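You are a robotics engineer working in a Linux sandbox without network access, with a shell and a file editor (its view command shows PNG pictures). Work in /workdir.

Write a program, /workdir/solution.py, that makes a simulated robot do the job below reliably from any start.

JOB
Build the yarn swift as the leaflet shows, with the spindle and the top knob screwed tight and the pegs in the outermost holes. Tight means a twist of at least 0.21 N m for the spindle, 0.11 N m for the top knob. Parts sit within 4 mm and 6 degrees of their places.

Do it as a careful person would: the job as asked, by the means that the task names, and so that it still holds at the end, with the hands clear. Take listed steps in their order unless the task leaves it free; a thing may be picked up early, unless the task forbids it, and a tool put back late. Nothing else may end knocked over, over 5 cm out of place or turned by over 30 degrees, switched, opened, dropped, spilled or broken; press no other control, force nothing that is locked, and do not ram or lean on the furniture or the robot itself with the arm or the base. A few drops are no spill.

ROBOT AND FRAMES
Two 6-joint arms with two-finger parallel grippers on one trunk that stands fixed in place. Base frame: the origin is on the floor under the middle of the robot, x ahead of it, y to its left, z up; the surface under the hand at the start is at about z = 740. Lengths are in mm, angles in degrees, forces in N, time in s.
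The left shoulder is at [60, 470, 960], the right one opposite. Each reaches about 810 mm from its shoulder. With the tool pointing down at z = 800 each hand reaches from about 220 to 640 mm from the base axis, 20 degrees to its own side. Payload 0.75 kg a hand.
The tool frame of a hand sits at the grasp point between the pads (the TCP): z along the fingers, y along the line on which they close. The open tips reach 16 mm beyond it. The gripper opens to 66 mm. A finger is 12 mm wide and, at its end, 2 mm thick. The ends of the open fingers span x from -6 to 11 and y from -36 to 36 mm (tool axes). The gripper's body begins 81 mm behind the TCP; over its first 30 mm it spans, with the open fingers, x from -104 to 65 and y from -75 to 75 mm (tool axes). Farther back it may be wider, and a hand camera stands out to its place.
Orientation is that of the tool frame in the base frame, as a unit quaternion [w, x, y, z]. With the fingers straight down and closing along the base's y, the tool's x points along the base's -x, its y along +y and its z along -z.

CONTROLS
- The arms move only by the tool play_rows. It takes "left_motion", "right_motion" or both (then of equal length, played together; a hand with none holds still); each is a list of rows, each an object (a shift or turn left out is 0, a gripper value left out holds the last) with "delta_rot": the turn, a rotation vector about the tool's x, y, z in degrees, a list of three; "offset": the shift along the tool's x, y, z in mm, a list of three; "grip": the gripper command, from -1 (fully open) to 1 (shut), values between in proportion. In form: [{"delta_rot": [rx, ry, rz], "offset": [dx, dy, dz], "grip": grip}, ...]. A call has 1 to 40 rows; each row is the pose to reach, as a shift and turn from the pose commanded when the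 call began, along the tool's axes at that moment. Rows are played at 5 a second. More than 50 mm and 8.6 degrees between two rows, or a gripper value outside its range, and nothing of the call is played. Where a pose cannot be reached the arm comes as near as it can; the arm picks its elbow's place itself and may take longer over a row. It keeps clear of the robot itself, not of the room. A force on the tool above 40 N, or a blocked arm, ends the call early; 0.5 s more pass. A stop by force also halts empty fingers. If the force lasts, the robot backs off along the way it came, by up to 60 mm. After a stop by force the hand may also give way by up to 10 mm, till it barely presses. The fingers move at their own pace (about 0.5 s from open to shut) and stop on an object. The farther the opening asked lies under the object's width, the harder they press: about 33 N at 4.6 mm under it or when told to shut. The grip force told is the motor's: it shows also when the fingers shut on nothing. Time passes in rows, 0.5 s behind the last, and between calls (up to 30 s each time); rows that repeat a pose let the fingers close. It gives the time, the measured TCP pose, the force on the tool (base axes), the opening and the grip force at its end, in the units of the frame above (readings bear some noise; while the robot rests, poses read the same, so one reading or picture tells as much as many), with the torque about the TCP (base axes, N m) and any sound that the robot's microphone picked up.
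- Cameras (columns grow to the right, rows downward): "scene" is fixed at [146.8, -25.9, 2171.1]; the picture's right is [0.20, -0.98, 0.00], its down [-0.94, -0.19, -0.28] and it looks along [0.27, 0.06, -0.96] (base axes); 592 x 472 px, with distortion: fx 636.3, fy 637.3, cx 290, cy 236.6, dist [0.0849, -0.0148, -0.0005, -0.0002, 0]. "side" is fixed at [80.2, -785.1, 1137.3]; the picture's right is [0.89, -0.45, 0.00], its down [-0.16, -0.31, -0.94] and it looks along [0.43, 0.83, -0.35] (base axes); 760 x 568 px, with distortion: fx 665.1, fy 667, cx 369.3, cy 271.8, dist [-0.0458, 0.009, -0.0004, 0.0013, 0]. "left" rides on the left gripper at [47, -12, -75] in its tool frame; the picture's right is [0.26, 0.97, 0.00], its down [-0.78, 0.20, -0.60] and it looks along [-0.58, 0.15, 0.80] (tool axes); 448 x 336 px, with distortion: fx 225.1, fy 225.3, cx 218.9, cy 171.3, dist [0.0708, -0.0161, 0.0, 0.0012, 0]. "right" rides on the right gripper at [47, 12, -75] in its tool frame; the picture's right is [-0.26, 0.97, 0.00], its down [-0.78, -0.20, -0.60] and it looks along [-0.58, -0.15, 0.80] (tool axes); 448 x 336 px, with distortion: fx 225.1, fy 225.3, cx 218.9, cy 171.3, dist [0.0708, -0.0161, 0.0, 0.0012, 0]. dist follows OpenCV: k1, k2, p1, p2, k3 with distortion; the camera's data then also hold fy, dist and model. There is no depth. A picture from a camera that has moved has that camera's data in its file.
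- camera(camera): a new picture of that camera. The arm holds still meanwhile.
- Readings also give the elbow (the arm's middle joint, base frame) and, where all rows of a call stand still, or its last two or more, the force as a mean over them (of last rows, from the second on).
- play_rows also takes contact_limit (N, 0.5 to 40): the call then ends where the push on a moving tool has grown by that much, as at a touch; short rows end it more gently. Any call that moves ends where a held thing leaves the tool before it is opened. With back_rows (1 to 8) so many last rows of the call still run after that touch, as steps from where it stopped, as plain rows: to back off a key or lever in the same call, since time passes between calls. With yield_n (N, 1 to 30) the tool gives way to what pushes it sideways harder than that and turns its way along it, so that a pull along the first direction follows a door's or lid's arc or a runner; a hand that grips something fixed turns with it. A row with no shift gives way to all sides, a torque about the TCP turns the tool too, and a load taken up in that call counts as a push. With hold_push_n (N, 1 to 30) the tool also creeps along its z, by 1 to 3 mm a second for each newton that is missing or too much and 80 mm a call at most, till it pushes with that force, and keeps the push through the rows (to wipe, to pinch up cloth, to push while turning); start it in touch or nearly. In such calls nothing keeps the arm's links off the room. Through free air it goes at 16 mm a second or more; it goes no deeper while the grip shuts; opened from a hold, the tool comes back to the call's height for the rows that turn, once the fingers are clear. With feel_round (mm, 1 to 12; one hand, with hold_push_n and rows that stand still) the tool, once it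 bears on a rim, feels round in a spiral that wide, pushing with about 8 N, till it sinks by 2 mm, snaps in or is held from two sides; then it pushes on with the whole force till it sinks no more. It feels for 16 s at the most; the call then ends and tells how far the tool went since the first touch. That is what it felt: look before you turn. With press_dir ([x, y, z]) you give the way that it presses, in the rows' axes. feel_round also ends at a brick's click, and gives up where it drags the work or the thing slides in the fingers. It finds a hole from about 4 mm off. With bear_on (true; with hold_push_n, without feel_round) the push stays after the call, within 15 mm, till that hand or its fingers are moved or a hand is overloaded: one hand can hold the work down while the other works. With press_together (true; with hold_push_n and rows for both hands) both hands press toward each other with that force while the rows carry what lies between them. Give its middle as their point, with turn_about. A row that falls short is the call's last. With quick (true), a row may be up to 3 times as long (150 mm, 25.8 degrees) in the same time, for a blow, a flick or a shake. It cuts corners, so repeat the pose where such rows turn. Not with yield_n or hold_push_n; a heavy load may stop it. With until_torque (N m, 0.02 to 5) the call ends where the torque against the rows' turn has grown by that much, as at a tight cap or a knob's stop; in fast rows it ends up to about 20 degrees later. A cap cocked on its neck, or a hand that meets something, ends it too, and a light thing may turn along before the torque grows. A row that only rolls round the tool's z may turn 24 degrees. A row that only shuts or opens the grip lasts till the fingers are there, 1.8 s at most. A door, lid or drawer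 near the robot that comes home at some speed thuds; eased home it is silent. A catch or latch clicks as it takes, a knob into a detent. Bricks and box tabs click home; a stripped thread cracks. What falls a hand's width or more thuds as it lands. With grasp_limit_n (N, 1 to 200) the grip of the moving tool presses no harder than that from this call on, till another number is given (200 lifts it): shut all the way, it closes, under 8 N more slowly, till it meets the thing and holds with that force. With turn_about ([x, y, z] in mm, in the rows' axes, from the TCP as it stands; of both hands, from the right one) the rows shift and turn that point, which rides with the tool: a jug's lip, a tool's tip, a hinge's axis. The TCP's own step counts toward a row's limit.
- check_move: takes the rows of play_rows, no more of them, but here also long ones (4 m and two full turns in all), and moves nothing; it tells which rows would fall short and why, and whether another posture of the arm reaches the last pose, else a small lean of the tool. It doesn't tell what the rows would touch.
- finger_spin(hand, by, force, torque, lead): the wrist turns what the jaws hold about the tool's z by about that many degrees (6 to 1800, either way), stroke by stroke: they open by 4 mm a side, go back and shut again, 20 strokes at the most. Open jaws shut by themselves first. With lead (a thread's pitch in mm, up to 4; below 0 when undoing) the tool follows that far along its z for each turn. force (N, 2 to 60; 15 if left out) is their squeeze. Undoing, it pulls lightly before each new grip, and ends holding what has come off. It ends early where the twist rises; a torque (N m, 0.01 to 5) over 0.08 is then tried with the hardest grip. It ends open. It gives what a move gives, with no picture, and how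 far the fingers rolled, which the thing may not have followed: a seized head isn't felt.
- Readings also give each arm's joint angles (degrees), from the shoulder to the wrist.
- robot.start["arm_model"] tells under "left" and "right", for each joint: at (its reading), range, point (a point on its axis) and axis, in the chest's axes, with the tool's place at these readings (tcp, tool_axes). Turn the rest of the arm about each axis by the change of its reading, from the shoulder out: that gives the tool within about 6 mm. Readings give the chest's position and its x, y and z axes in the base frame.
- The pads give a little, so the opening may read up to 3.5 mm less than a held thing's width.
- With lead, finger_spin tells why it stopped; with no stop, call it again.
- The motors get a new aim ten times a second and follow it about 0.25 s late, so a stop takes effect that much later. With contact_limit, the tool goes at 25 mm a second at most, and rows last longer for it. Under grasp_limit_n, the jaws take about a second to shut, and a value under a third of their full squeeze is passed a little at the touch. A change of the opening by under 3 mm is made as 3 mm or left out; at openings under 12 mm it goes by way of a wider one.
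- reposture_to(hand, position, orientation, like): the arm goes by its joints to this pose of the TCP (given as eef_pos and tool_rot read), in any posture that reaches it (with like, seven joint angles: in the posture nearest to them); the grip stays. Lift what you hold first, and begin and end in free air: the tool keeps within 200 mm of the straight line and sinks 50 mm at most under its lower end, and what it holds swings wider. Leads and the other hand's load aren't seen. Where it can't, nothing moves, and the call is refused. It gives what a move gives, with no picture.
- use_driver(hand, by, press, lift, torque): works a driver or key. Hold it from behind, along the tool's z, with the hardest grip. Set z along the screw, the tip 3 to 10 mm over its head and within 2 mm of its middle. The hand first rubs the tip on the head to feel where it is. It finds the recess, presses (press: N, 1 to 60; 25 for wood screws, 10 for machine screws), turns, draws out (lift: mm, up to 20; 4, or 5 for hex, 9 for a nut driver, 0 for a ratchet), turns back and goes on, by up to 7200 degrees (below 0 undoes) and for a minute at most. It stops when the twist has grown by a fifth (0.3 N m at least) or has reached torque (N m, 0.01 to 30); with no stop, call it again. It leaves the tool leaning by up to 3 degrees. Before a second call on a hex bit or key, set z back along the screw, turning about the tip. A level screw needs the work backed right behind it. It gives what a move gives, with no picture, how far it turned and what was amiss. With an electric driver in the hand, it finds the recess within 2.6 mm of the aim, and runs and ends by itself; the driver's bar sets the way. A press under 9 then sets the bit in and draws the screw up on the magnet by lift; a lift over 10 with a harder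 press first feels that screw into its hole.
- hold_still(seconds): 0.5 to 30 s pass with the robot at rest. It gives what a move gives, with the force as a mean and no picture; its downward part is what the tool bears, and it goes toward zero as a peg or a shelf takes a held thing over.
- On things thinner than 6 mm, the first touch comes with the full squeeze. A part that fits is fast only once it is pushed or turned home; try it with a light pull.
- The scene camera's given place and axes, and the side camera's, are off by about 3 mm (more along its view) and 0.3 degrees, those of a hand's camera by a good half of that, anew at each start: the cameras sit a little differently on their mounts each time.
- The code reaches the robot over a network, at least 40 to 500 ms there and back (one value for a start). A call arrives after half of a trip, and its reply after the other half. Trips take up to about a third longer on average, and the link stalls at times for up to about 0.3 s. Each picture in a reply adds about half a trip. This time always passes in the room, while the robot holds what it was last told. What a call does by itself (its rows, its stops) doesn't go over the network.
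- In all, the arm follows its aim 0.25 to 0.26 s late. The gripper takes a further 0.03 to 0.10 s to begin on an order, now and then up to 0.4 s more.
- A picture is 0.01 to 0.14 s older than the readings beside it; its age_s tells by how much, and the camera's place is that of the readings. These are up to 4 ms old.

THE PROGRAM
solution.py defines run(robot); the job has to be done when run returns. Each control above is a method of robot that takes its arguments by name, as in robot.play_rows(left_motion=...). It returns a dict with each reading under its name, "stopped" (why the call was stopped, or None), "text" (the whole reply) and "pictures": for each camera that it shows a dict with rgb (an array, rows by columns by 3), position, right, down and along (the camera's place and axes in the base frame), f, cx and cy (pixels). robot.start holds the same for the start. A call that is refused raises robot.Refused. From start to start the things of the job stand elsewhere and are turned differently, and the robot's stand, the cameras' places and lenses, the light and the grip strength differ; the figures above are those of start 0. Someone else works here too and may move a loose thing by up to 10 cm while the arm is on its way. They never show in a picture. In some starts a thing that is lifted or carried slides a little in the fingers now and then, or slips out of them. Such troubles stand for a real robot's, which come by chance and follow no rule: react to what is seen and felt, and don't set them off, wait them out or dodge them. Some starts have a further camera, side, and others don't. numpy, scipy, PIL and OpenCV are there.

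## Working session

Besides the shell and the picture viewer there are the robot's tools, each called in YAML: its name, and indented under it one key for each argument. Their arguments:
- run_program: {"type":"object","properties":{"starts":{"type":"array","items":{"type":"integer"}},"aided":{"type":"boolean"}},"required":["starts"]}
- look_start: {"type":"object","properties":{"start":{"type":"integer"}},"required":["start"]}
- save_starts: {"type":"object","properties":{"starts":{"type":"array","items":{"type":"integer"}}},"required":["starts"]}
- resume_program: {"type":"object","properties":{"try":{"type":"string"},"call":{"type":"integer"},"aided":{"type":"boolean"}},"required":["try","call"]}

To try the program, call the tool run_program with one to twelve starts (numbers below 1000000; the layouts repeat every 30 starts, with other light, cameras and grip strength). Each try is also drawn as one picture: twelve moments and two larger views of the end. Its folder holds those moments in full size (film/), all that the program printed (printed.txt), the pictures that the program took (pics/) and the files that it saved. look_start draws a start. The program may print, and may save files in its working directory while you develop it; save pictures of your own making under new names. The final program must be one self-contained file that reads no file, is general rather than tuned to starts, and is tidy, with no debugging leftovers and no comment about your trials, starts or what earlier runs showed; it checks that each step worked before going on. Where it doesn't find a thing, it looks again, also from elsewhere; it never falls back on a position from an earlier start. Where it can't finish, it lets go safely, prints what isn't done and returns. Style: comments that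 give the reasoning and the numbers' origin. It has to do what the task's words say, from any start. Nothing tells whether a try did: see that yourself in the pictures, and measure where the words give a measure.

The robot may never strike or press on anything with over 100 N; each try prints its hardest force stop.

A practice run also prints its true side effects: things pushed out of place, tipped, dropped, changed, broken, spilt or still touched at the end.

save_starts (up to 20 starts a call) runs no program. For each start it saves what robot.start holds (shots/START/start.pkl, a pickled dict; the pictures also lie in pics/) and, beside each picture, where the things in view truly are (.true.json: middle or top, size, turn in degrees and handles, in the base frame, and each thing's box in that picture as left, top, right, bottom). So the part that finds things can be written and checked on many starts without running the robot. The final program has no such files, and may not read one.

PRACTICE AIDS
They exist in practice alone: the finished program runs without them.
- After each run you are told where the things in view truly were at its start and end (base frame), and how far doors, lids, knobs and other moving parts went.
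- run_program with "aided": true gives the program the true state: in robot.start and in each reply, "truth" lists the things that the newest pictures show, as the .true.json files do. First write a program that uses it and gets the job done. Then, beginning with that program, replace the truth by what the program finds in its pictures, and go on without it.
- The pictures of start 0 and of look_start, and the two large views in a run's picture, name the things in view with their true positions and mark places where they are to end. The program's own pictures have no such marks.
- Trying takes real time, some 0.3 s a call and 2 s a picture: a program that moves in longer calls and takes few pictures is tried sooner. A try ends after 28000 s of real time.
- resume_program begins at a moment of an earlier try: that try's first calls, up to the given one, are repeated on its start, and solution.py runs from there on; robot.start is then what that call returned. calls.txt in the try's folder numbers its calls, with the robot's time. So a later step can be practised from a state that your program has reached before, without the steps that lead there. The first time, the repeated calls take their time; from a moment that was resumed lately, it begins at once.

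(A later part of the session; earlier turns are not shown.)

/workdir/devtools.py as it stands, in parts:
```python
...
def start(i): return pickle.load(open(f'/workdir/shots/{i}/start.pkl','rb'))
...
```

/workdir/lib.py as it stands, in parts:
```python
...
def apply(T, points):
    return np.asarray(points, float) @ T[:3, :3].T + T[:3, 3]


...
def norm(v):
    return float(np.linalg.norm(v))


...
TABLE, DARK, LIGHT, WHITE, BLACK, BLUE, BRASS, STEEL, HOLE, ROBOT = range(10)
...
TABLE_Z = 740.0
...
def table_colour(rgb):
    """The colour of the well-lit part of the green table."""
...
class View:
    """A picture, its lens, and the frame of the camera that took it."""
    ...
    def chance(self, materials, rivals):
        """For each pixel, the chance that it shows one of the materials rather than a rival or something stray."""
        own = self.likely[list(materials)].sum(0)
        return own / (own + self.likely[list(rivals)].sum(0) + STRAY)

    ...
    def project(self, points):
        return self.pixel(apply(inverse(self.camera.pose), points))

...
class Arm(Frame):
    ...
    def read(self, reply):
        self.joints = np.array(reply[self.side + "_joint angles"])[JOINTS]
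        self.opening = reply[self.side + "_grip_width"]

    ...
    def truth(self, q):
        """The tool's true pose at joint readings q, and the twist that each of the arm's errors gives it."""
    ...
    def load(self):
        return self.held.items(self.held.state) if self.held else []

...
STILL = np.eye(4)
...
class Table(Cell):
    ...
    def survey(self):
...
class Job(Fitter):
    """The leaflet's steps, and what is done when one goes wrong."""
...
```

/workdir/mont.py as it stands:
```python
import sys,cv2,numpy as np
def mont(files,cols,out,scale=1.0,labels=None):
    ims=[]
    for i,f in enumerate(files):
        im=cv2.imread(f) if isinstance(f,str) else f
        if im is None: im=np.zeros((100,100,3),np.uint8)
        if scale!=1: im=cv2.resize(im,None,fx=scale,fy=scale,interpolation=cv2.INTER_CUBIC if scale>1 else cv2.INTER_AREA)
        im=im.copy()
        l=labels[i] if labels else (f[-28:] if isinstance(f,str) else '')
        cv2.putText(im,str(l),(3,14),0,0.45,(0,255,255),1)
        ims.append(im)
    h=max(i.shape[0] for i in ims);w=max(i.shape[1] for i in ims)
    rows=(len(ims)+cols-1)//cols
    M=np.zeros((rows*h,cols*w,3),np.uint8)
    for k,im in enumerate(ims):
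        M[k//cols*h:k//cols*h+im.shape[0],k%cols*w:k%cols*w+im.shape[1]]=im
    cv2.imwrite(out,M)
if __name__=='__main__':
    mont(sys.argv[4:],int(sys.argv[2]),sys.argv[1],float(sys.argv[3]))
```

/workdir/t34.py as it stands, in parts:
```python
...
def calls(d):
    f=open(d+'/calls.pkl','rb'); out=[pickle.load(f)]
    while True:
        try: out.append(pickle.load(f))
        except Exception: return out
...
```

run_program:
  starts: [178]

```text
start 178: the program ran to its end; ended at 301 s after 37 calls; force stops 0; side effects: none; picture: runs/045_start178/film.png
truly, at the start (base frame, mm): swift base bar middle [598.0, -155.0, 752.0], turned -93.0 degrees; swift foot bar middle [453.0, 102.0, 752.0], turned 151.0 degrees; spacer middle [413.0, 231.0, 750.0], turned -139.0 degrees; thick washer middle [391.0, -44.0, 744.0], turned -11.0 degrees; swift arm middle [270.0, -211.0, 749.0], turned 92.0 degrees; swift arm middle [285.0, 216.0, 749.0], turned -90.0 degrees; thick washer middle [227.0, 51.0, 744.0], turned -9.0 degrees; yarn peg middle [513.0, -211.0, 807.0], turned -95.0 degrees; yarn peg middle [509.0, -259.0, 807.0], turned -95.0 degrees; yarn peg middle [505.0, -307.0, 807.0], turned -95.0 degrees; yarn peg middle [501.0, -355.0, 807.0], turned -95.0 degrees; spindle middle [514.0, 239.0, 755.0], turned 31.0 degrees; top knob middle [565.0, 335.0, 752.0], turned -58.0 degrees; peg block middle [507.0, -283.0, 755.0], turned -95.0 degrees; spindle block middle [468.0, 390.0, 754.0], turned -90.0 degrees
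truly, at the end (base frame, mm): swift base bar middle [598.0, -155.0, 752.0], turned -93.0 degrees; swift foot bar middle [453.0, 102.0, 752.0], turned 151.0 degrees; spacer middle [413.0, 231.0, 750.0], turned -139.0 degrees; thick washer middle [391.0, -44.0, 744.0], turned -11.0 degrees; swift arm middle [270.0, -211.0, 749.0], turned 92.0 degrees; swift arm middle [285.0, 216.0, 749.0], turned -90.0 degrees; thick washer middle [227.0, 51.0, 744.0], turned -9.0 degrees; yarn peg middle [513.0, -211.0, 807.0], turned -95.0 degrees; yarn peg middle [509.0, -259.0, 807.0], turned -95.0 degrees; yarn peg middle [505.0, -307.0, 807.0], turned -95.0 degrees; yarn peg middle [501.0, -355.0, 807.0], turned -95.0 degrees; spindle middle [514.0, 239.0, 755.0], turned 31.0 degrees; top knob middle [565.0, 335.0, 752.0], turned -58.0 degrees; cork brake ring middle [328.0, -680.0, 744.0], turned -90.0 degrees; yarn guide post middle [458.0, -690.0, 808.0], turned -90.0 degrees; cork brake ring middle [358.0, -600.0, 744.0], turned -90.0 degrees
Stopped because there is no room for the swift. Not done: fit the base bar, fit the foot bar, fit the spindle, fit the spacer, fit the washer, fit the dark arm, fit the light arm, fit the washer, fit the knob, fit the peg, fit the peg, fit the peg, fit the peg.
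```

```bash
cd /workdir; head -24 runs/045_start178/log.txt | cut -c1-200; ls runs/045_start178 | head -8; ls runs/045_start178/pics | grep scene | head -4; sed -n 1,77p src/b_vision.py
```

```text
[3 8] find peg block True [(0.71, 0.78, array([ 507., -277.]))]
[3 8] find spindle block True [(0.97, 1.0, array([465., 396.]))]
[3 8] find light arm True [(0.82, 0.88, array([282., 221.]))]
[3 8] find dark arm True [(0.94, 0.86, array([ 270., -207.]))]
[3 8] find foot bar True [(0.86, 0.98, array([451., 108.]))]
[3 8] find base bar True [(0.9, 0.9, array([ 596., -148.]))]
[3 8] find spindle True [(0.51, 0.57, array([ 393., -583.])), (0.47, 0.76, array([467., 216.])), (0.43, 0.76, array([ 300., -502.]))]
[3 8] find washer True [(0.82, 0.69, array([224.,  55.]))]
[3 8] find washer True [(0.55, 0.66, array([389., -39.]))]
[3 8] find spacer True [(0.83, 0.72, array([563., 343.])), (0.72, 0.67, array([410., 235.]))]
[3 8] find knob True [(0.63, 1.0, array([409., 234.]))]
[5 21] calibrate right 0 79 169 [ 2.3   0.39  1.03 -1.78 -1.67  3.8  -3.19  0.38 -3.98]
[5 21] calibrate right -4 163 205 [ 0.11  0.6   0.05 -1.52  1.11 -0.99  1.22  1.52 -0.07]
[7 25] calibrate right 0 292 334 [ 0.54  0.52 -0.04 -1.8   1.65 -0.39  2.13  1.67  0.13]
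[9 30] calibrate right 0 285 316 [ 0.73  0.4  -0.01 -1.89  2.06 -0.13  3.07  2.38 -0.07]
[11 36] calibrate right 0 278 336 [ 0.76  0.27  0.16 -1.7   2.05 -0.1   3.97  2.74  0.01]
[14 49] calibrate left 0 287 357 [ 1.26 -0.05  0.15 -2.67  0.36 -3.1  -0.88 -0.   -0.24]
[16 52] calibrate left 0 246 300 [ 1.23  0.14  0.1  -2.41  0.18 -3.23 -1.65  0.38 -0.04]
[18 57] calibrate left 0 280 316 [ 0.93  0.11  0.13 -2.36  0.12 -3.59 -2.07  0.03 -0.09]
[20 64] calibrate left 0 303 349 [ 0.84  0.2  -0.12 -2.38  0.5  -3.73 -2.67  0.2  -1.16]
[22 71] review [('peg', 0, 0), ('peg', 0, 0), ('peg', 0, 0), ('peg', 0, 0)]
[22 71] nudged [] blank []
[24 76] explain [('spacer', 14, 45, '')]
[24 76] explain [('knob', 38, 44, '')]
calls.pkl
calls.txt
film
film.png
fit003_0.jpg
fit005_0.jpg
fit007_0.jpg
fit009_0.jpg
000_scene.json
000_scene.png
004_scene.json
004_scene.png
# ---------------------------------------------------------------- pictures

# Each material's colour over the table's colour in the same picture (which cancels light and colour cast),
# the range that shade and highlight scale it by, and its scatter as a share of its brightness.
PALETTE = [(TABLE, (1.0, 1.0, 1.0), 0.3, 1.5, 0.035),
           (DARK, (0.92, 0.48, 0.34), 0.3, 1.4, 0.06),
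           (DARK, (1.15, 0.72, 0.64), 0.8, 1.25, 0.04),       # with a sheen
           (LIGHT, (1.9, 1.45, 1.3), 0.45, 1.35, 0.04),
           (WHITE, (2.05, 1.75, 2.0), 0.5, 1.3, 0.03),
           (BLACK, (0.3, 0.27, 0.28), 0.0, 2.1, 0.04),
           (BLUE, (0.42, 0.56, 1.3), 0.25, 1.5, 0.08),
           (BRASS, (1.25, 0.75, 0.28), 0.3, 1.9, 0.07)]
RIVALS = {LIGHT: [TABLE, DARK]}        # sheen on dark wood looks like light wood in shade
STRAY = 0.002                          # the likelihood of a colour that fits no material
TABLE_GREEN = np.array([118.0, 142.0, 118.0])


def is_green(colours):
    red, green, blue = np.moveaxis(colours.astype(np.float32), -1, 0)
    return (green > 1.06 * red) & (green > 1.02 * blue) & (green > 60) & (blue > 0.65 * green)


def table_colour(rgb):
    """The colour of the well-lit part of the green table."""
    colours = cv2.blur(rgb, (5, 5))[::3, ::3]
    colours = colours[is_green(colours)]
    if len(colours) < 100:
        return TABLE_GREEN
    return np.median(colours[colours[:, 1] >= np.percentile(colours[:, 1], 40)], 0)


def classify(rgb):
    """For each material, how likely it is to give each pixel's colour."""
    table, colour = table_colour(rgb), cv2.GaussianBlur(rgb.astype(np.float32), (0, 0), 0.6)
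    likely = np.zeros((ROBOT + 1,) + rgb.shape[:2], np.float32)
    for material, ratio, dimmest, brightest, scatter in PALETTE:
        typical = (table * ratio).astype(np.float32)
        # Where red is burnt out, the blue channel still tells the shade.
        shade = np.where(colour[..., 0] > 248, colour[..., 2] / typical[2], colour @ typical / (typical @ typical))
        shade = np.clip(shade, dimmest, brightest)
        miss = colour - np.minimum(shade[..., None] * typical, 255)
        spread = 2.5 + scatter * shade * norm(typical)
        likely[material] += (1 + (miss * miss).sum(-1) / spread ** 2 / 4) ** -3 / (20 * scatter) ** 2
    likely[ROBOT] = likely[BLACK]
    # Steel mirrors its surroundings: it is whatever has no colour of its own and is lighter than a deep shadow.
    likely[STEEL] = (likely[WHITE] + likely[BLACK] + STRAY) * np.clip(colour.sum(-1) / table.sum() * 5 - 2, 0, 1)
    return likely


def sample(image, pixels):
    pixels = pixels.astype(np.float32)
    return cv2.remap(image, pixels[..., 0], pixels[..., 1], cv2.INTER_LINEAR, borderMode=cv2.BORDER_REPLICATE)


def unlike(rows, references):
    """For rows of colours, how clearly each differs from the mean of its row's references (0 to 1)."""
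    mean = references.mean(1, keepdims=True)
    return np.clip((np.linalg.norm(rows - mean, axis=2) / (np.linalg.norm(mean, axis=2) + 10) - 0.08) / 0.22, 0, 1)


def camera_pose(picture):
    u, _, v = np.linalg.svd(np.array([picture["right"], picture["down"], picture["along"]], float).T)
    return pose(picture["position"], u @ v)


class View:
    """A picture, its lens, and the frame of the camera that took it."""

    def __init__(self, picture, camera):
        self.camera, self.rgb = camera, np.ascontiguousarray(picture["rgb"])
        self.focal = np.array([picture["f"], picture.get("fy", picture["f"])])
        self.centre = np.array([picture["cx"], picture["cy"]])
        self.dist = np.array(picture.get("dist", np.zeros(5)), float)
        self.size = np.array(self.rgb.shape[1::-1])
        self.colour = self.rgb.astype(np.float32)
        self.grey, self.likely = self.colour.mean(2), classify(self.rgb)
```

```bash
cd /workdir; python3 - <<'E'
import cv2,numpy as np
a=cv2.imread('runs/045_start178/pics/004_scene.png'); b=cv2.imread('runs/045_start178/fit003_0.jpg')
print(a.shape,b.shape)
b=cv2.resize(b,(1184,944)); a=cv2.resize(a,(1184,944),interpolation=cv2.INTER_CUBIC)
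cv2.imwrite('v/a.png',np.vstack([a[330:830,200:1184],b[330:830,200:1184]]))
E
grep -n "class Plan" -A62 src/b_vision.py; grep -n '"spindle"' src/a_geometry.py -A4; cat t37.py | head -40 | cut -c1-220
```

```text
(472, 592, 3) (661, 829, 3)
248:class Plan:
249-    """A picture redrawn as a plan of a part of the table, to search it for shapes."""
250-
251-    def __init__(self, view, low, high, screens, cell):
252-        self.view, self.cell = view, cell
253-        xs, ys = (np.arange(a, b, cell) for a, b in zip(low, high))
254-        self.cells = np.stack(np.meshgrid(xs, ys, indexing="ij"), -1)
255-        self.open = 1 - cv2.dilate(view.mask(screens), np.ones((3, 3))).astype(np.float32)
256-
257-    def layer(self, image, height):
258-        """The image as it falls on a level plane, and which of its cells are in view."""
259-        points = np.dstack([self.cells, np.full(self.cells.shape[:2], TABLE_Z + height)])
260-        pixels = self.view.project(points)
261-        seen = (sample(self.open, pixels) * self.view.shows(pixels)).astype(np.float32)
262-        return sample(image, pixels) * seen, seen
263-
264-    def patches(self, image, least, bridge=1):
265-        """Outlines of the patches, of `least` mm^2 or more, where an image is over a half; gaps of `bridge` cells close."""
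266-        mask = (self.layer(image.astype(np.float32), 0)[0] > 0.5).astype(np.uint8)
267-        mask = cv2.morphologyEx(mask, cv2.MORPH_CLOSE, np.ones((bridge, bridge)))
268-        mask = cv2.morphologyEx(mask, cv2.MORPH_OPEN, np.ones((bridge + 2, bridge + 2)))
269-        return [self.cells[line[:, 0, 1], line[:, 0, 0]].astype(np.float32)
270-                for line in cv2.findContours(mask, cv2.RETR_EXTERNAL, cv2.CHAIN_APPROX_SIMPLE)[0]
271-                if cv2.contourArea(line) * self.cell ** 2 >= least]
272-
273-    def search(self, solids, rest, period, count):
274-        """The best poses, with scores up to 1, for solids that lie on the table in the attitude `rest`."""
275-        solids = [s for s in solids if s.traced and s.material != HOLE]
276-        corners = [apply(rest, s.corners) for s in solids]
277-        extent = max(np.linalg.norm(c[:, :2], axis=1).max() for c in corners)
278-        half = int((extent + 16) / self.cell) + 2
279-        height = 0.75 * max(c[:, 2].max() for c in corners)
280-        materials = {s.material for s in solids}
281-        layers = {m: self.layer(self.view.chance([m], RIVALS.get(m, [TABLE])), height)[0] for m in materials}
282-        table, seen = self.layer(self.view.chance([TABLE], [BLACK]), height)
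283-        best, best_yaw = np.zeros(seen.shape), np.zeros(seen.shape)
284-        discs = [cv2.getStructuringElement(cv2.MORPH_ELLIPSE, (2 * round(r / self.cell) + 1,) * 2) for r in (5, 14)]
285-
286-        def means(kernel, *images):
287-            # Hidden cells count as a weak vote against, so that a half hidden part still scores.
288-            sums = [cv2.filter2D(image, -1, kernel, borderType=cv2.BORDER_CONSTANT) for image in (seen, *images)]
289-            return [total / (0.8 * sums[0] + 0.2 * kernel.sum()) for total in sums[1:]]
290-
291-        # The step in yaw moves the shape's ends by 10 mm.
292-        for yaw in np.linspace(0, period, int(math.radians(period) * extent / 10) + 1, endpoint=False):
293-            masks = {m: np.zeros((2 * half + 1,) * 2, np.float32) for m in materials}
294-            for solid, points in zip(solids, corners):
295-                cells = apply(spin(yaw), points)[:, 1::-1] / self.cell + half
296-                cv2.fillConvexPoly(masks[solid.material], cv2.convexHull(np.round(cells * 16).astype(np.int32)), 1, 8, 4)
297-            near, far = (cv2.dilate(sum(masks.values()), disc) > 0 for disc in discs)
298-            around, *spilt = means((far & ~near).astype(np.float32), table, *layers.values())
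299-            contrasts = [np.maximum(means(masks[m], layers[m])[0] - outside, 0) for m, outside in zip(layers, spilt)]
300-            score = np.prod(contrasts, 0) ** (1 / len(contrasts)) * np.clip(around / 0.4, 0, 1)
301-            best_yaw[score > best] = yaw
302-            best = np.maximum(best, score)
303-        found = []
304-        for _ in range(count):
305-            i, j = np.unravel_index(best.argmax(), best.shape)
306-            found.append((best[i, j], pose([*self.cells[i, j], TABLE_Z]) @ spin(best_yaw[i, j]) @ rest))
307-            best[np.linalg.norm(self.cells - self.cells[i, j], axis=2) < max(22, extent / 2)] = 0
308-        return found
309-
310-
156:    "spindle": [lathe([(5.5, 0), (7.7, 3), (7.7, 18.6)], STEEL), cylinder(29.8, 18.6, 40.6, BRASS),
157-                lathe([(7.7, 40.6), (7.7, 103), (5, 106)], STEEL)],
158-    "spacer": [cylinder(26, 0, 20, BLACK), hole(10, 20)],
159-    "washer": [cylinder(32, 0, 8, WHITE), hole(10, 8)],
160-    "knob": [cylinder(16, 0, 12, BRASS), cylinder(29.2, 12, 24, BLACK)],
--
165:SHAPES["knob"][1].ripple = SHAPES["spindle"][1].ripple = 0.5       # their grips are fluted
166-BARS = ("base bar", "foot bar", "dark arm", "light arm")
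167-TABLE_Z = 740.0
168-ROD_TOP = 111                        # of the screwed-in spindle, over the table
169-# The section (x, z) of a leaflet on its stand, with 12 mm to spare; it leans back from its lower edge.
"""The survey's finds against the truth: on the runs' overviews and on the saved starts."""
from devtools import *
import lib,replay,sys,re
from multiprocessing import Pool
lib.SHOW=lambda *a:None; lib.LOG=lambda *a:None
class R:
    Refused=RuntimeError
    def __init__(s,st): s.start=st
def one(src):
    if src.isdigit(): st=start(int(src)); pic=st['pictures']['scene']; i=int(src); last=st
    else:
        f=open(src+'/calls.pkl','rb'); st=pickle.load(f); i=int(src.split('start')[1])%30; last=st
        while True:
            n,k,r=pickle.load(f)
            if n=='camera': pic=r['pictures']['scene']; break
            last=r
    c=Job(R(st))
    for a in c.arms: a.read(last)
    c.overview=lambda: View(pic,c.cameras['scene']); c.calibrate=lambda a:None
    c.survey(); out=[]; T=truth(i)
    for t in c.things:
        if t.kind=='peg': continue
        kinds=('spacer','knob') if t.kind in ('spacer','knob') else (t.kind,)
        cand=[x for k,x in T if k in kinds]
        if not cand: continue
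        if not t.known: out.append(t.kind+' missing'); continue
        x=min(cand,key=lambda x:norm(apply(x,t.mid)-t.centre)); d=norm((apply(x,t.mid)-t.centre)[:2])
        a=wrap(heading(x[:,2])-heading(t.pose[:,2])) if t.kind=='spindle' else 0
        if d>14 or abs(a)>10: out.append('%s off %.0f %.0f'%(t.kind,d,a))
    return src.replace('runs/','')+': '+', '.join(out) if out else ''
if __name__=='__main__':
    src=sorted(glob.glob('runs/03[1-9]_start*')+glob.glob('runs/0[4-9]*_start*'))
    src=[s for s in src if open(s+'/log.txt').read(4) in ('[3 9','[3 8','[2 5','[3 1','[2 6','[3 7','[2 7','[4 1','[2 8')]+([str(i) for i in range(30)] if len(sys.argv)>1 else [])
    with Pool(2) as p: print(len(src),' | '.join(x for x in p.map(one,src,1) if x))
```

View /workdir/v/a.png

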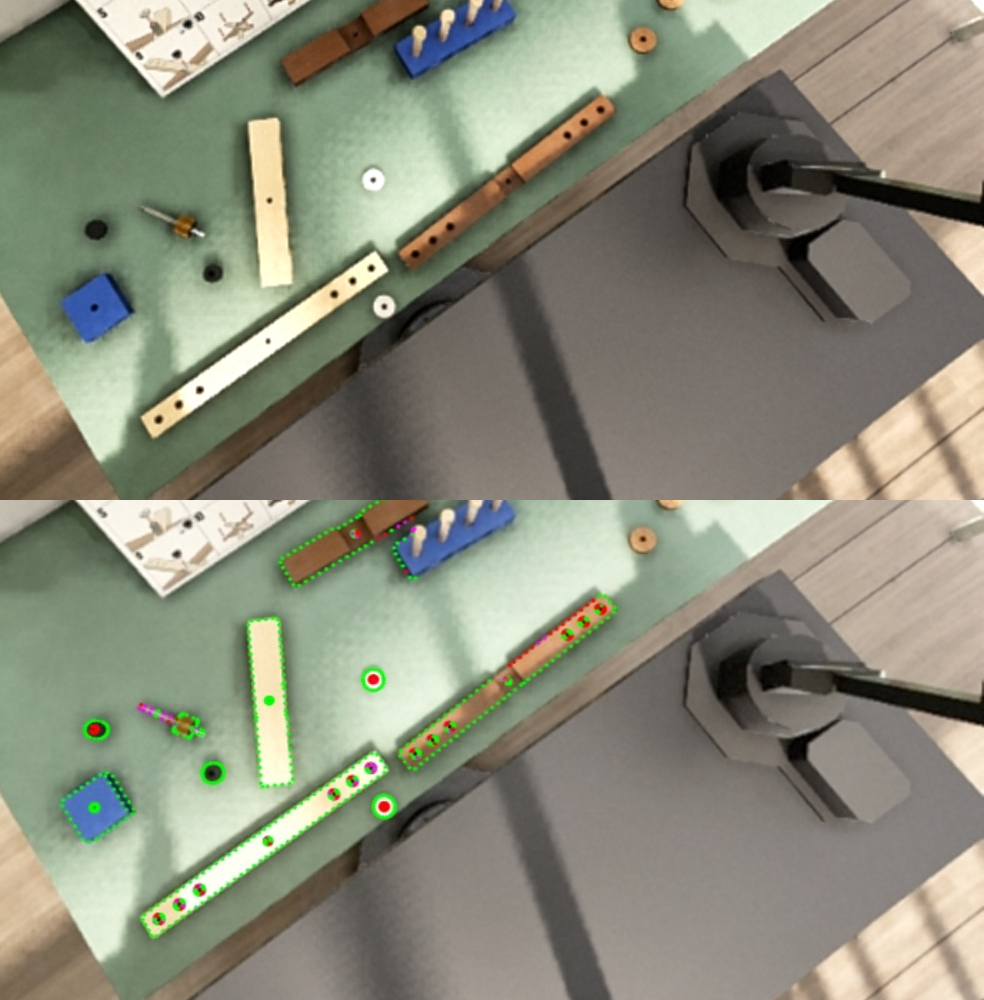

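```bash
cd /workdir; export OMP_NUM_THREADS=1 OPENBLAS_NUM_THREADS=1; cat > t53.py <<'E'
"""The survey's table, leaflets and clutter, drawn. usage: t53.py rundir-or-shot ..."""
from devtools import *
import lib,sys
lib.SHOW=lambda *a:None; lib.LOG=lambda *a:None
class R:
    Refused=RuntimeError
    def __init__(s,st): s.start=st
def surveyed(src):
    if src.isdigit(): st=pickle.load(open('shots/%s/start.pkl'%src,'rb')); pic=st['pictures']['scene']; last=st
    else:
        f=open(src+'/calls.pkl','rb'); st=pickle.load(f); last=st
        while True:
            n,k,r=pickle.load(f)
            if n=='camera': pic=r['pictures']['scene']; break
            last=r
    c=Job(R(st))
    for a in c.arms: a.read(last)
    v=View(pic,c.cameras['scene'])
    c.overview=lambda: v; c.calibrate=lambda a:None
    c.survey(); return c,v
def drawn(c,v):
    im=v.rgb[...,::-1].copy()
    for items,col in ((c.leaflets,(255,0,0)),([i for i in c.clutter if i[1] is STILL],(0,0,255))):
        for s,T in items:
            p=apply(T,s.corners); p=p[p[:,2]<TABLE_Z+1] if col[2] else p
            cv2.polylines(im,[cv2.convexHull(v.project(p).astype(np.int32))],True,col,1)
    (a,b),(x,y)=c.low,c.high
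    cv2.polylines(im,[v.project(np.array([[a,b,740],[a,y,740],[x,y,740],[x,b,740.]])).astype(np.int32)],True,(0,255,255),1)
    return im
if __name__=='__main__':
    c,v=surveyed(sys.argv[1])
    print(c.low,c.high,table_colour(v.rgb),[T[:2,3].round() for s,T in c.leaflets],[(s.mid.round(),round(s.radius)) for s,T in c.clutter if T is STILL])
    ch=v.chance([WHITE,LIGHT],[TABLE])
    cv2.imwrite('v/a.png',np.hstack([drawn(c,v),cv2.cvtColor((ch*255).astype(np.uint8),cv2.COLOR_GRAY2BGR)]))
    for p in ((300,320),(330,325),(250,300),(420,240),(470,190),(200,340),(160,250)): print(p,v.rgb[p[1]-1:p[1]+2,p[0]-1:p[0]+2].reshape(-1,3).mean(0).round(),ch[p[1],p[0]].round(2))
E
python3 t53.py runs/045_start178; ls shots | wc -l
```

```text
[  210 -1000] [895 500] [135. 158. 132.] [array([ 693., -262.]), array([  666., -1000.]), array([  402., -1000.]), array([ 294., -466.]), array([ 210., -934.])] [(array([ 466., -705.,  835.]), 100), (array([345., 267., 835.]), 122), (array([ 324., -528.,  750.]), 26), (array([336., -60., 835.]), 125), (array([ 338., -596.,  835.]), 107), (array([329., 456., 835.]), 109)]
(300, 320) [54. 61. 51.] 0.0
(330, 325) [108. 101.  95.] 0.36
(250, 300) [138. 156. 123.] 0.26
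(420, 240) [141. 123. 105.] 0.94
(470, 190) [173. 194. 169.] 0.35
(200, 340) [216. 230. 201.] 0.57
(160, 250) [108. 129. 102.] 0.04
30
```

View /workdir/v/a.png

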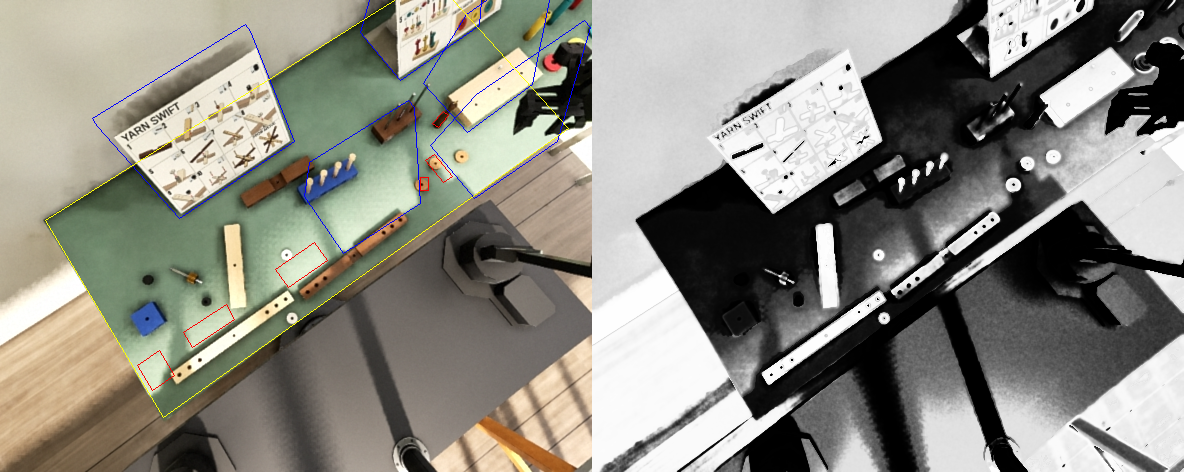

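save_starts:
  starts: [200,201,202,203,204,205,206,207,208,209,210,211,212,213,214,215,216,217,218,219]

```text
shots/200: start.pkl, pics/000_scene.true.json, pics/000_right.true.json, pics/000_left.true.json, pics/000_side.true.json
shots/201: start.pkl, pics/000_scene.true.json, pics/000_right.true.json, pics/000_left.true.json, pics/000_side.true.json
shots/202: start.pkl, pics/000_scene.true.json, pics/000_right.true.json, pics/000_left.true.json, pics/000_side.true.json
shots/203: start.pkl, pics/000_scene.true.json, pics/000_right.true.json, pics/000_left.true.json, pics/000_side.true.json
shots/204: start.pkl, pics/000_scene.true.json, pics/000_right.true.json, pics/000_left.true.json, pics/000_side.true.json
shots/205: start.pkl, pics/000_scene.true.json, pics/000_right.true.json, pics/000_left.true.json, pics/000_side.true.json
shots/206: start.pkl, pics/000_scene.true.json, pics/000_right.true.json, pics/000_left.true.json, pics/000_side.true.json
shots/207: start.pkl, pics/000_scene.true.json, pics/000_right.true.json, pics/000_left.true.json, pics/000_side.true.json
shots/208: start.pkl, pics/000_scene.true.json, pics/000_right.true.json, pics/000_left.true.json, pics/000_side.true.json
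shots/209: start.pkl, pics/000_scene.true.json, pics/000_right.true.json, pics/000_left.true.json, pics/000_side.true.json
shots/210: start.pkl, pics/000_scene.true.json, pics/000_right.true.json, pics/000_left.true.json, pics/000_side.true.json
shots/211: start.pkl, pics/000_scene.true.json, pics/000_right.true.json, pics/000_left.true.json, pics/000_side.true.json
shots/212: start.pkl, pics/000_scene.true.json, pics/000_right.true.json, pics/000_left.true.json, pics/000_side.true.json
shots/213: start.pkl, pics/000_scene.true.json, pics/000_right.true.json, pics/000_left.true.json, pics/000_side.true.json
shots/214: start.pkl, pics/000_scene.true.json, pics/000_right.true.json, pics/000_left.true.json, pics/000_side.true.json
shots/215: start.pkl, pics/000_scene.true.json, pics/000_right.true.json, pics/000_left.true.json, pics/000_side.true.json
shots/216: start.pkl, pics/000_scene.true.json, pics/000_right.true.json, pics/000_left.true.json, pics/000_side.true.json
shots/217: start.pkl, pics/000_scene.true.json, pics/000_right.true.json, pics/000_left.true.json, pics/000_side.true.json
shots/218: start.pkl, pics/000_scene.true.json, pics/000_right.true.json, pics/000_left.true.json, pics/000_side.true.json
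shots/219: start.pkl, pics/000_scene.true.json, pics/000_right.true.json, pics/000_left.true.json, pics/000_side.true.json
```

save_starts:
  starts: [220,221,222,223,224,225,226,227,228,229,230,231,232,233,234,235,236,237,238,239]

```text
shots/220: start.pkl, pics/000_scene.true.json, pics/000_right.true.json, pics/000_left.true.json, pics/000_side.true.json
shots/221: start.pkl, pics/000_scene.true.json, pics/000_right.true.json, pics/000_left.true.json, pics/000_side.true.json
shots/222: start.pkl, pics/000_scene.true.json, pics/000_right.true.json, pics/000_left.true.json, pics/000_side.true.json
shots/223: start.pkl, pics/000_scene.true.json, pics/000_right.true.json, pics/000_left.true.json, pics/000_side.true.json
shots/224: start.pkl, pics/000_scene.true.json, pics/000_right.true.json, pics/000_left.true.json, pics/000_side.true.json
shots/225: start.pkl, pics/000_scene.true.json, pics/000_right.true.json, pics/000_left.true.json, pics/000_side.true.json
shots/226: start.pkl, pics/000_scene.true.json, pics/000_right.true.json, pics/000_left.true.json, pics/000_side.true.json
shots/227: start.pkl, pics/000_scene.true.json, pics/000_right.true.json, pics/000_left.true.json, pics/000_side.true.json
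shots/228: start.pkl, pics/000_scene.true.json, pics/000_right.true.json, pics/000_left.true.json, pics/000_side.true.json
shots/229: start.pkl, pics/000_scene.true.json, pics/000_right.true.json, pics/000_left.true.json, pics/000_side.true.json
shots/230: start.pkl, pics/000_scene.true.json, pics/000_right.true.json, pics/000_left.true.json, pics/000_side.true.json
shots/231: start.pkl, pics/000_scene.true.json, pics/000_right.true.json, pics/000_left.true.json, pics/000_side.true.json
shots/232: start.pkl, pics/000_scene.true.json, pics/000_right.true.json, pics/000_left.true.json, pics/000_side.true.json
shots/233: start.pkl, pics/000_scene.true.json, pics/000_right.true.json, pics/000_left.true.json, pics/000_side.true.json
shots/234: start.pkl, pics/000_scene.true.json, pics/000_right.true.json, pics/000_left.true.json, pics/000_side.true.json
shots/235: start.pkl, pics/000_scene.true.json, pics/000_right.true.json, pics/000_left.true.json, pics/000_side.true.json
shots/236: start.pkl, pics/000_scene.true.json, pics/000_right.true.json, pics/000_left.true.json, pics/000_side.true.json
shots/237: start.pkl, pics/000_scene.true.json, pics/000_right.true.json, pics/000_left.true.json, pics/000_side.true.json
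shots/238: start.pkl, pics/000_scene.true.json, pics/000_right.true.json, pics/000_left.true.json, pics/000_side.true.json
shots/239: start.pkl, pics/000_scene.true.json, pics/000_right.true.json, pics/000_left.true.json, pics/000_side.true.json
```

save_starts:
  starts: [240,241,242,243,244,245,246,247,248,249,250,251,252,253,254,255,256,257,258,259]

```text
shots/240: start.pkl, pics/000_scene.true.json, pics/000_right.true.json, pics/000_left.true.json, pics/000_side.true.json
shots/241: start.pkl, pics/000_scene.true.json, pics/000_right.true.json, pics/000_left.true.json, pics/000_side.true.json
shots/242: start.pkl, pics/000_scene.true.json, pics/000_right.true.json, pics/000_left.true.json, pics/000_side.true.json
shots/243: start.pkl, pics/000_scene.true.json, pics/000_right.true.json, pics/000_left.true.json, pics/000_side.true.json
shots/244: start.pkl, pics/000_scene.true.json, pics/000_right.true.json, pics/000_left.true.json, pics/000_side.true.json
shots/245: start.pkl, pics/000_scene.true.json, pics/000_right.true.json, pics/000_left.true.json, pics/000_side.true.json
shots/246: start.pkl, pics/000_scene.true.json, pics/000_right.true.json, pics/000_left.true.json, pics/000_side.true.json
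shots/247: start.pkl, pics/000_scene.true.json, pics/000_right.true.json, pics/000_left.true.json, pics/000_side.true.json
shots/248: start.pkl, pics/000_scene.true.json, pics/000_right.true.json, pics/000_left.true.json, pics/000_side.true.json
shots/249: start.pkl, pics/000_scene.true.json, pics/000_right.true.json, pics/000_left.true.json, pics/000_side.true.json
shots/250: start.pkl, pics/000_scene.true.json, pics/000_right.true.json, pics/000_left.true.json, pics/000_side.true.json
shots/251: start.pkl, pics/000_scene.true.json, pics/000_right.true.json, pics/000_left.true.json, pics/000_side.true.json
shots/252: start.pkl, pics/000_scene.true.json, pics/000_right.true.json, pics/000_left.true.json, pics/000_side.true.json
shots/253: start.pkl, pics/000_scene.true.json, pics/000_right.true.json, pics/000_left.true.json, pics/000_side.true.json
shots/254: start.pkl, pics/000_scene.true.json, pics/000_right.true.json, pics/000_left.true.json, pics/000_side.true.json
shots/255: start.pkl, pics/000_scene.true.json, pics/000_right.true.json, pics/000_left.true.json, pics/000_side.true.json
shots/256: start.pkl, pics/000_scene.true.json, pics/000_right.true.json, pics/000_left.true.json, pics/000_side.true.json
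shots/257: start.pkl, pics/000_scene.true.json, pics/000_right.true.json, pics/000_left.true.json, pics/000_side.true.json
shots/258: start.pkl, pics/000_scene.true.json, pics/000_right.true.json, pics/000_left.true.json, pics/000_side.true.json
shots/259: start.pkl, pics/000_scene.true.json, pics/000_right.true.json, pics/000_left.true.json, pics/000_side.true.json
```

save_starts:
  starts: [260,261,262,263,264,265,266,267,268,269,270,271,272,273,274,275,276,277,278,279]

```text
shots/260: start.pkl, pics/000_scene.true.json, pics/000_right.true.json, pics/000_left.true.json, pics/000_side.true.json
shots/261: start.pkl, pics/000_scene.true.json, pics/000_right.true.json, pics/000_left.true.json, pics/000_side.true.json
shots/262: start.pkl, pics/000_scene.true.json, pics/000_right.true.json, pics/000_left.true.json, pics/000_side.true.json
shots/263: start.pkl, pics/000_scene.true.json, pics/000_right.true.json, pics/000_left.true.json, pics/000_side.true.json
shots/264: start.pkl, pics/000_scene.true.json, pics/000_right.true.json, pics/000_left.true.json, pics/000_side.true.json
shots/265: start.pkl, pics/000_scene.true.json, pics/000_right.true.json, pics/000_left.true.json, pics/000_side.true.json
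shots/266: start.pkl, pics/000_scene.true.json, pics/000_right.true.json, pics/000_left.true.json, pics/000_side.true.json
shots/267: start.pkl, pics/000_scene.true.json, pics/000_right.true.json, pics/000_left.true.json, pics/000_side.true.json
shots/268: start.pkl, pics/000_scene.true.json, pics/000_right.true.json, pics/000_left.true.json, pics/000_side.true.json
shots/269: start.pkl, pics/000_scene.true.json, pics/000_right.true.json, pics/000_left.true.json, pics/000_side.true.json
shots/270: start.pkl, pics/000_scene.true.json, pics/000_right.true.json, pics/000_left.true.json, pics/000_side.true.json
shots/271: start.pkl, pics/000_scene.true.json, pics/000_right.true.json, pics/000_left.true.json, pics/000_side.true.json
shots/272: start.pkl, pics/000_scene.true.json, pics/000_right.true.json, pics/000_left.true.json, pics/000_side.true.json
shots/273: start.pkl, pics/000_scene.true.json, pics/000_right.true.json, pics/000_left.true.json, pics/000_side.true.json
shots/274: start.pkl, pics/000_scene.true.json, pics/000_right.true.json, pics/000_left.true.json, pics/000_side.true.json
shots/275: start.pkl, pics/000_scene.true.json, pics/000_right.true.json, pics/000_left.true.json, pics/000_side.true.json
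shots/276: start.pkl, pics/000_scene.true.json, pics/000_right.true.json, pics/000_left.true.json, pics/000_side.true.json
shots/277: start.pkl, pics/000_scene.true.json, pics/000_right.true.json, pics/000_left.true.json, pics/000_side.true.json
shots/278: start.pkl, pics/000_scene.true.json, pics/000_right.true.json, pics/000_left.true.json, pics/000_side.true.json
shots/279: start.pkl, pics/000_scene.true.json, pics/000_right.true.json, pics/000_left.true.json, pics/000_side.true.json
```

save_starts:
  starts: [280,281,282,283,284,285,286,287,288,289,290,291,292,293,294,295,296,297,298,299]

```text
shots/280: start.pkl, pics/000_scene.true.json, pics/000_right.true.json, pics/000_left.true.json, pics/000_side.true.json
shots/281: start.pkl, pics/000_scene.true.json, pics/000_right.true.json, pics/000_left.true.json, pics/000_side.true.json
shots/282: start.pkl, pics/000_scene.true.json, pics/000_right.true.json, pics/000_left.true.json, pics/000_side.true.json
shots/283: start.pkl, pics/000_scene.true.json, pics/000_right.true.json, pics/000_left.true.json, pics/000_side.true.json
shots/284: start.pkl, pics/000_scene.true.json, pics/000_right.true.json, pics/000_left.true.json, pics/000_side.true.json
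shots/285: start.pkl, pics/000_scene.true.json, pics/000_right.true.json, pics/000_left.true.json, pics/000_side.true.json
shots/286: start.pkl, pics/000_scene.true.json, pics/000_right.true.json, pics/000_left.true.json, pics/000_side.true.json
shots/287: start.pkl, pics/000_scene.true.json, pics/000_right.true.json, pics/000_left.true.json, pics/000_side.true.json
shots/288: start.pkl, pics/000_scene.true.json, pics/000_right.true.json, pics/000_left.true.json, pics/000_side.true.json
shots/289: start.pkl, pics/000_scene.true.json, pics/000_right.true.json, pics/000_left.true.json, pics/000_side.true.json
shots/290: start.pkl, pics/000_scene.true.json, pics/000_right.true.json, pics/000_left.true.json, pics/000_side.true.json
shots/291: start.pkl, pics/000_scene.true.json, pics/000_right.true.json, pics/000_left.true.json, pics/000_side.true.json
shots/292: start.pkl, pics/000_scene.true.json, pics/000_right.true.json, pics/000_left.true.json, pics/000_side.true.json
shots/293: start.pkl, pics/000_scene.true.json, pics/000_right.true.json, pics/000_left.true.json, pics/000_side.true.json
shots/294: start.pkl, pics/000_scene.true.json, pics/000_right.true.json, pics/000_left.true.json, pics/000_side.true.json
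shots/295: start.pkl, pics/000_scene.true.json, pics/000_right.true.json, pics/000_left.true.json, pics/000_side.true.json
shots/296: start.pkl, pics/000_scene.true.json, pics/000_right.true.json, pics/000_left.true.json, pics/000_side.true.json
shots/297: start.pkl, pics/000_scene.true.json, pics/000_right.true.json, pics/000_left.true.json, pics/000_side.true.json
shots/298: start.pkl, pics/000_scene.true.json, pics/000_right.true.json, pics/000_left.true.json, pics/000_side.true.json
shots/299: start.pkl, pics/000_scene.true.json, pics/000_right.true.json, pics/000_left.true.json, pics/000_side.true.json
```

```bash
cd /workdir; export OMP_NUM_THREADS=1 OPENBLAS_NUM_THREADS=1; cat > t54.py <<'E'
"""Survey on many pictures: false obstacles and wrong finds."""
from t53 import *
from multiprocessing import Pool
def one(src):
    i=int(src.split('start')[-1])%30
    try: c,v=surveyed(src)
    except Exception as e: return src+' EXC %r'%e
    cv2.imwrite('v/s_%s.png'%src.split('start')[-1],drawn(c,v))
    T=truth(i); out=[]; missing=[]
    for t in c.things:
        kinds=('spacer','knob') if t.kind in ('spacer','knob') else (t.kind,)
        cand=[x for k,x in T if k in kinds]
        if t.kind=='peg' or not cand: continue
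        if not t.known: missing.append(t.kind); continue
        d=min(norm((apply(x,t.mid)-t.centre)[:2]) for x in cand)
        if d>14: out.append('%s off %.0f'%(t.kind,d))
    lf=[T_[:2,3].round().tolist() for s,T_ in c.leaflets if T_[1,3]>-600 and T_[0,3]<600]
    cl=[s.mid[:2].round().tolist() for s,T_ in c.clutter if T_ is STILL and s.mid[1]>-330 and s.mid[0]<640]
    n=sum(T_[0,3]>600 and T_[1,3]>-500 for s,T_ in c.leaflets)
    if n!=1: out.append('%d leaflets'%n)
    if lf: out.append('LEAF %s'%lf)
    if cl: out.append('CLUT %s'%str(cl).replace('.0',''))
    if missing and not src.isdigit(): out.append('missing %s'%missing)
    return src.replace('runs/','')+': '+', '.join(out) if out else ''
if __name__=='__main__':
    runs={}
    for s in sorted(glob.glob('runs/03[1-9]_start*')+glob.glob('runs/0[4-9]*_start*')):
        if os.path.exists(s+'/log.txt') and open(s+'/log.txt').read(3) in ('[3 ','[2 ','[4 '): runs[s.split('start')[1]]=s
    src=list(runs.values())+sorted((s for s in os.listdir('shots') if int(s)>=200),key=int)
    if len(sys.argv)>1: src=[runs.get(s,s) for s in sys.argv[1:]]
    with Pool(2) as p: print(len(src),'\n'.join(x[:150] for x in p.map(one,src,1) if x))
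E
time python3 t54.py > mc/sv0.txt; wc -l mc/sv0.txt; cut -c1-130 mc/sv0.txt | head -60
```

```text
0 mc/sv0.txtTraceback (most recent call last):
  File "/workdir/t54.py", line 28, in <module>
    if os.path.exists(s+'/log.txt') and open(s+'/log.txt').read(3) in ('[3 ','[2 ','[4 '): runs[s.split('start')[1]]=s
       ^^
NameError: name 'os' is not defined. Did you mean: 's'? Or did you forget to import 'os'?

real	0m0.411s
user	0m0.319s
sys	0m0.039s
```

```bash
cd /workdir; export OMP_NUM_THREADS=1 OPENBLAS_NUM_THREADS=1; sed -i 's/^from multiprocessing import Pool/import os\nfrom multiprocessing import Pool/' t54.py; time python3 t54.py > mc/sv0.txt; wc -l mc/sv0.txt; grep -E "LEAF|leaflets|EXC|missing|^[0-9]+ " mc/sv0.txt | cut -c1-130; echo; echo runs with clutter:; grep -E "start.*(CLUT|off)" mc/sv0.txt | cut -c1-110; echo shots with clutter: $(grep -vE "start" mc/sv0.txt | grep -c CLUT) with off: $(grep -vE "start" mc/sv0.txt | grep -c off)
```

```text
57 mc/sv0.txt
149 034_start68: CLUT [[330, -316]]
036_start113: 0 leaflets, LEAF [[595.0, -141.0]]
045_start178: LEAF [[294.0, -466.0]], CLUT [[345, 267], [336, -60], [329, 456]]
203: 0 leaflets, LEAF [[598.0, -144.0]]
210: LEAF [[292.0, -493.0]], CLUT [[404, -167], [387, 97], [357, 439]]
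233: dark arm off 28, 0 leaflets, LEAF [[597.0, -141.0]]
250: spindle off 783, 0 leaflets, LEAF [[598.0, -36.0]]
263: 0 leaflets
290: knob off 407, LEAF [[290.0, -463.0], [290.0, 113.0]], CLUT [[374, 40], [385, 604], [352, -94], [370, -252], [289, 600]]
293: knob off 751, 0 leaflets, LEAF [[592.0, -148.0]]

runs with clutter:
149 034_start68: CLUT [[330, -316]]
034_start76: spacer off 14
036_start114: spacer off 15
045_start178: LEAF [[294.0, -466.0]], CLUT [[345, 267], [336, -60], [329, 456]]
shots with clutter: 19 with off: 40
real	8m25.253s
user	16m23.337s
sys	0m5.961s
```

```bash
cd /workdir; grep -vE "start" mc/sv0.txt | grep CLUT | sed -E 's/LEAF.*CLUT/CLUT/' | cut -c1-70 | paste - - | column -t -s$'\t' | cut -c1-150; python3 - <<'E'
import cv2,numpy as np
ims=[cv2.imread('v/s_%s.png'%s) for s in (210,290,263,68)]
cv2.imwrite('v/a.png',np.vstack([np.hstack(ims[:2]),np.hstack(ims[2:])]))
E
```

```text
bash: column: command not found
```

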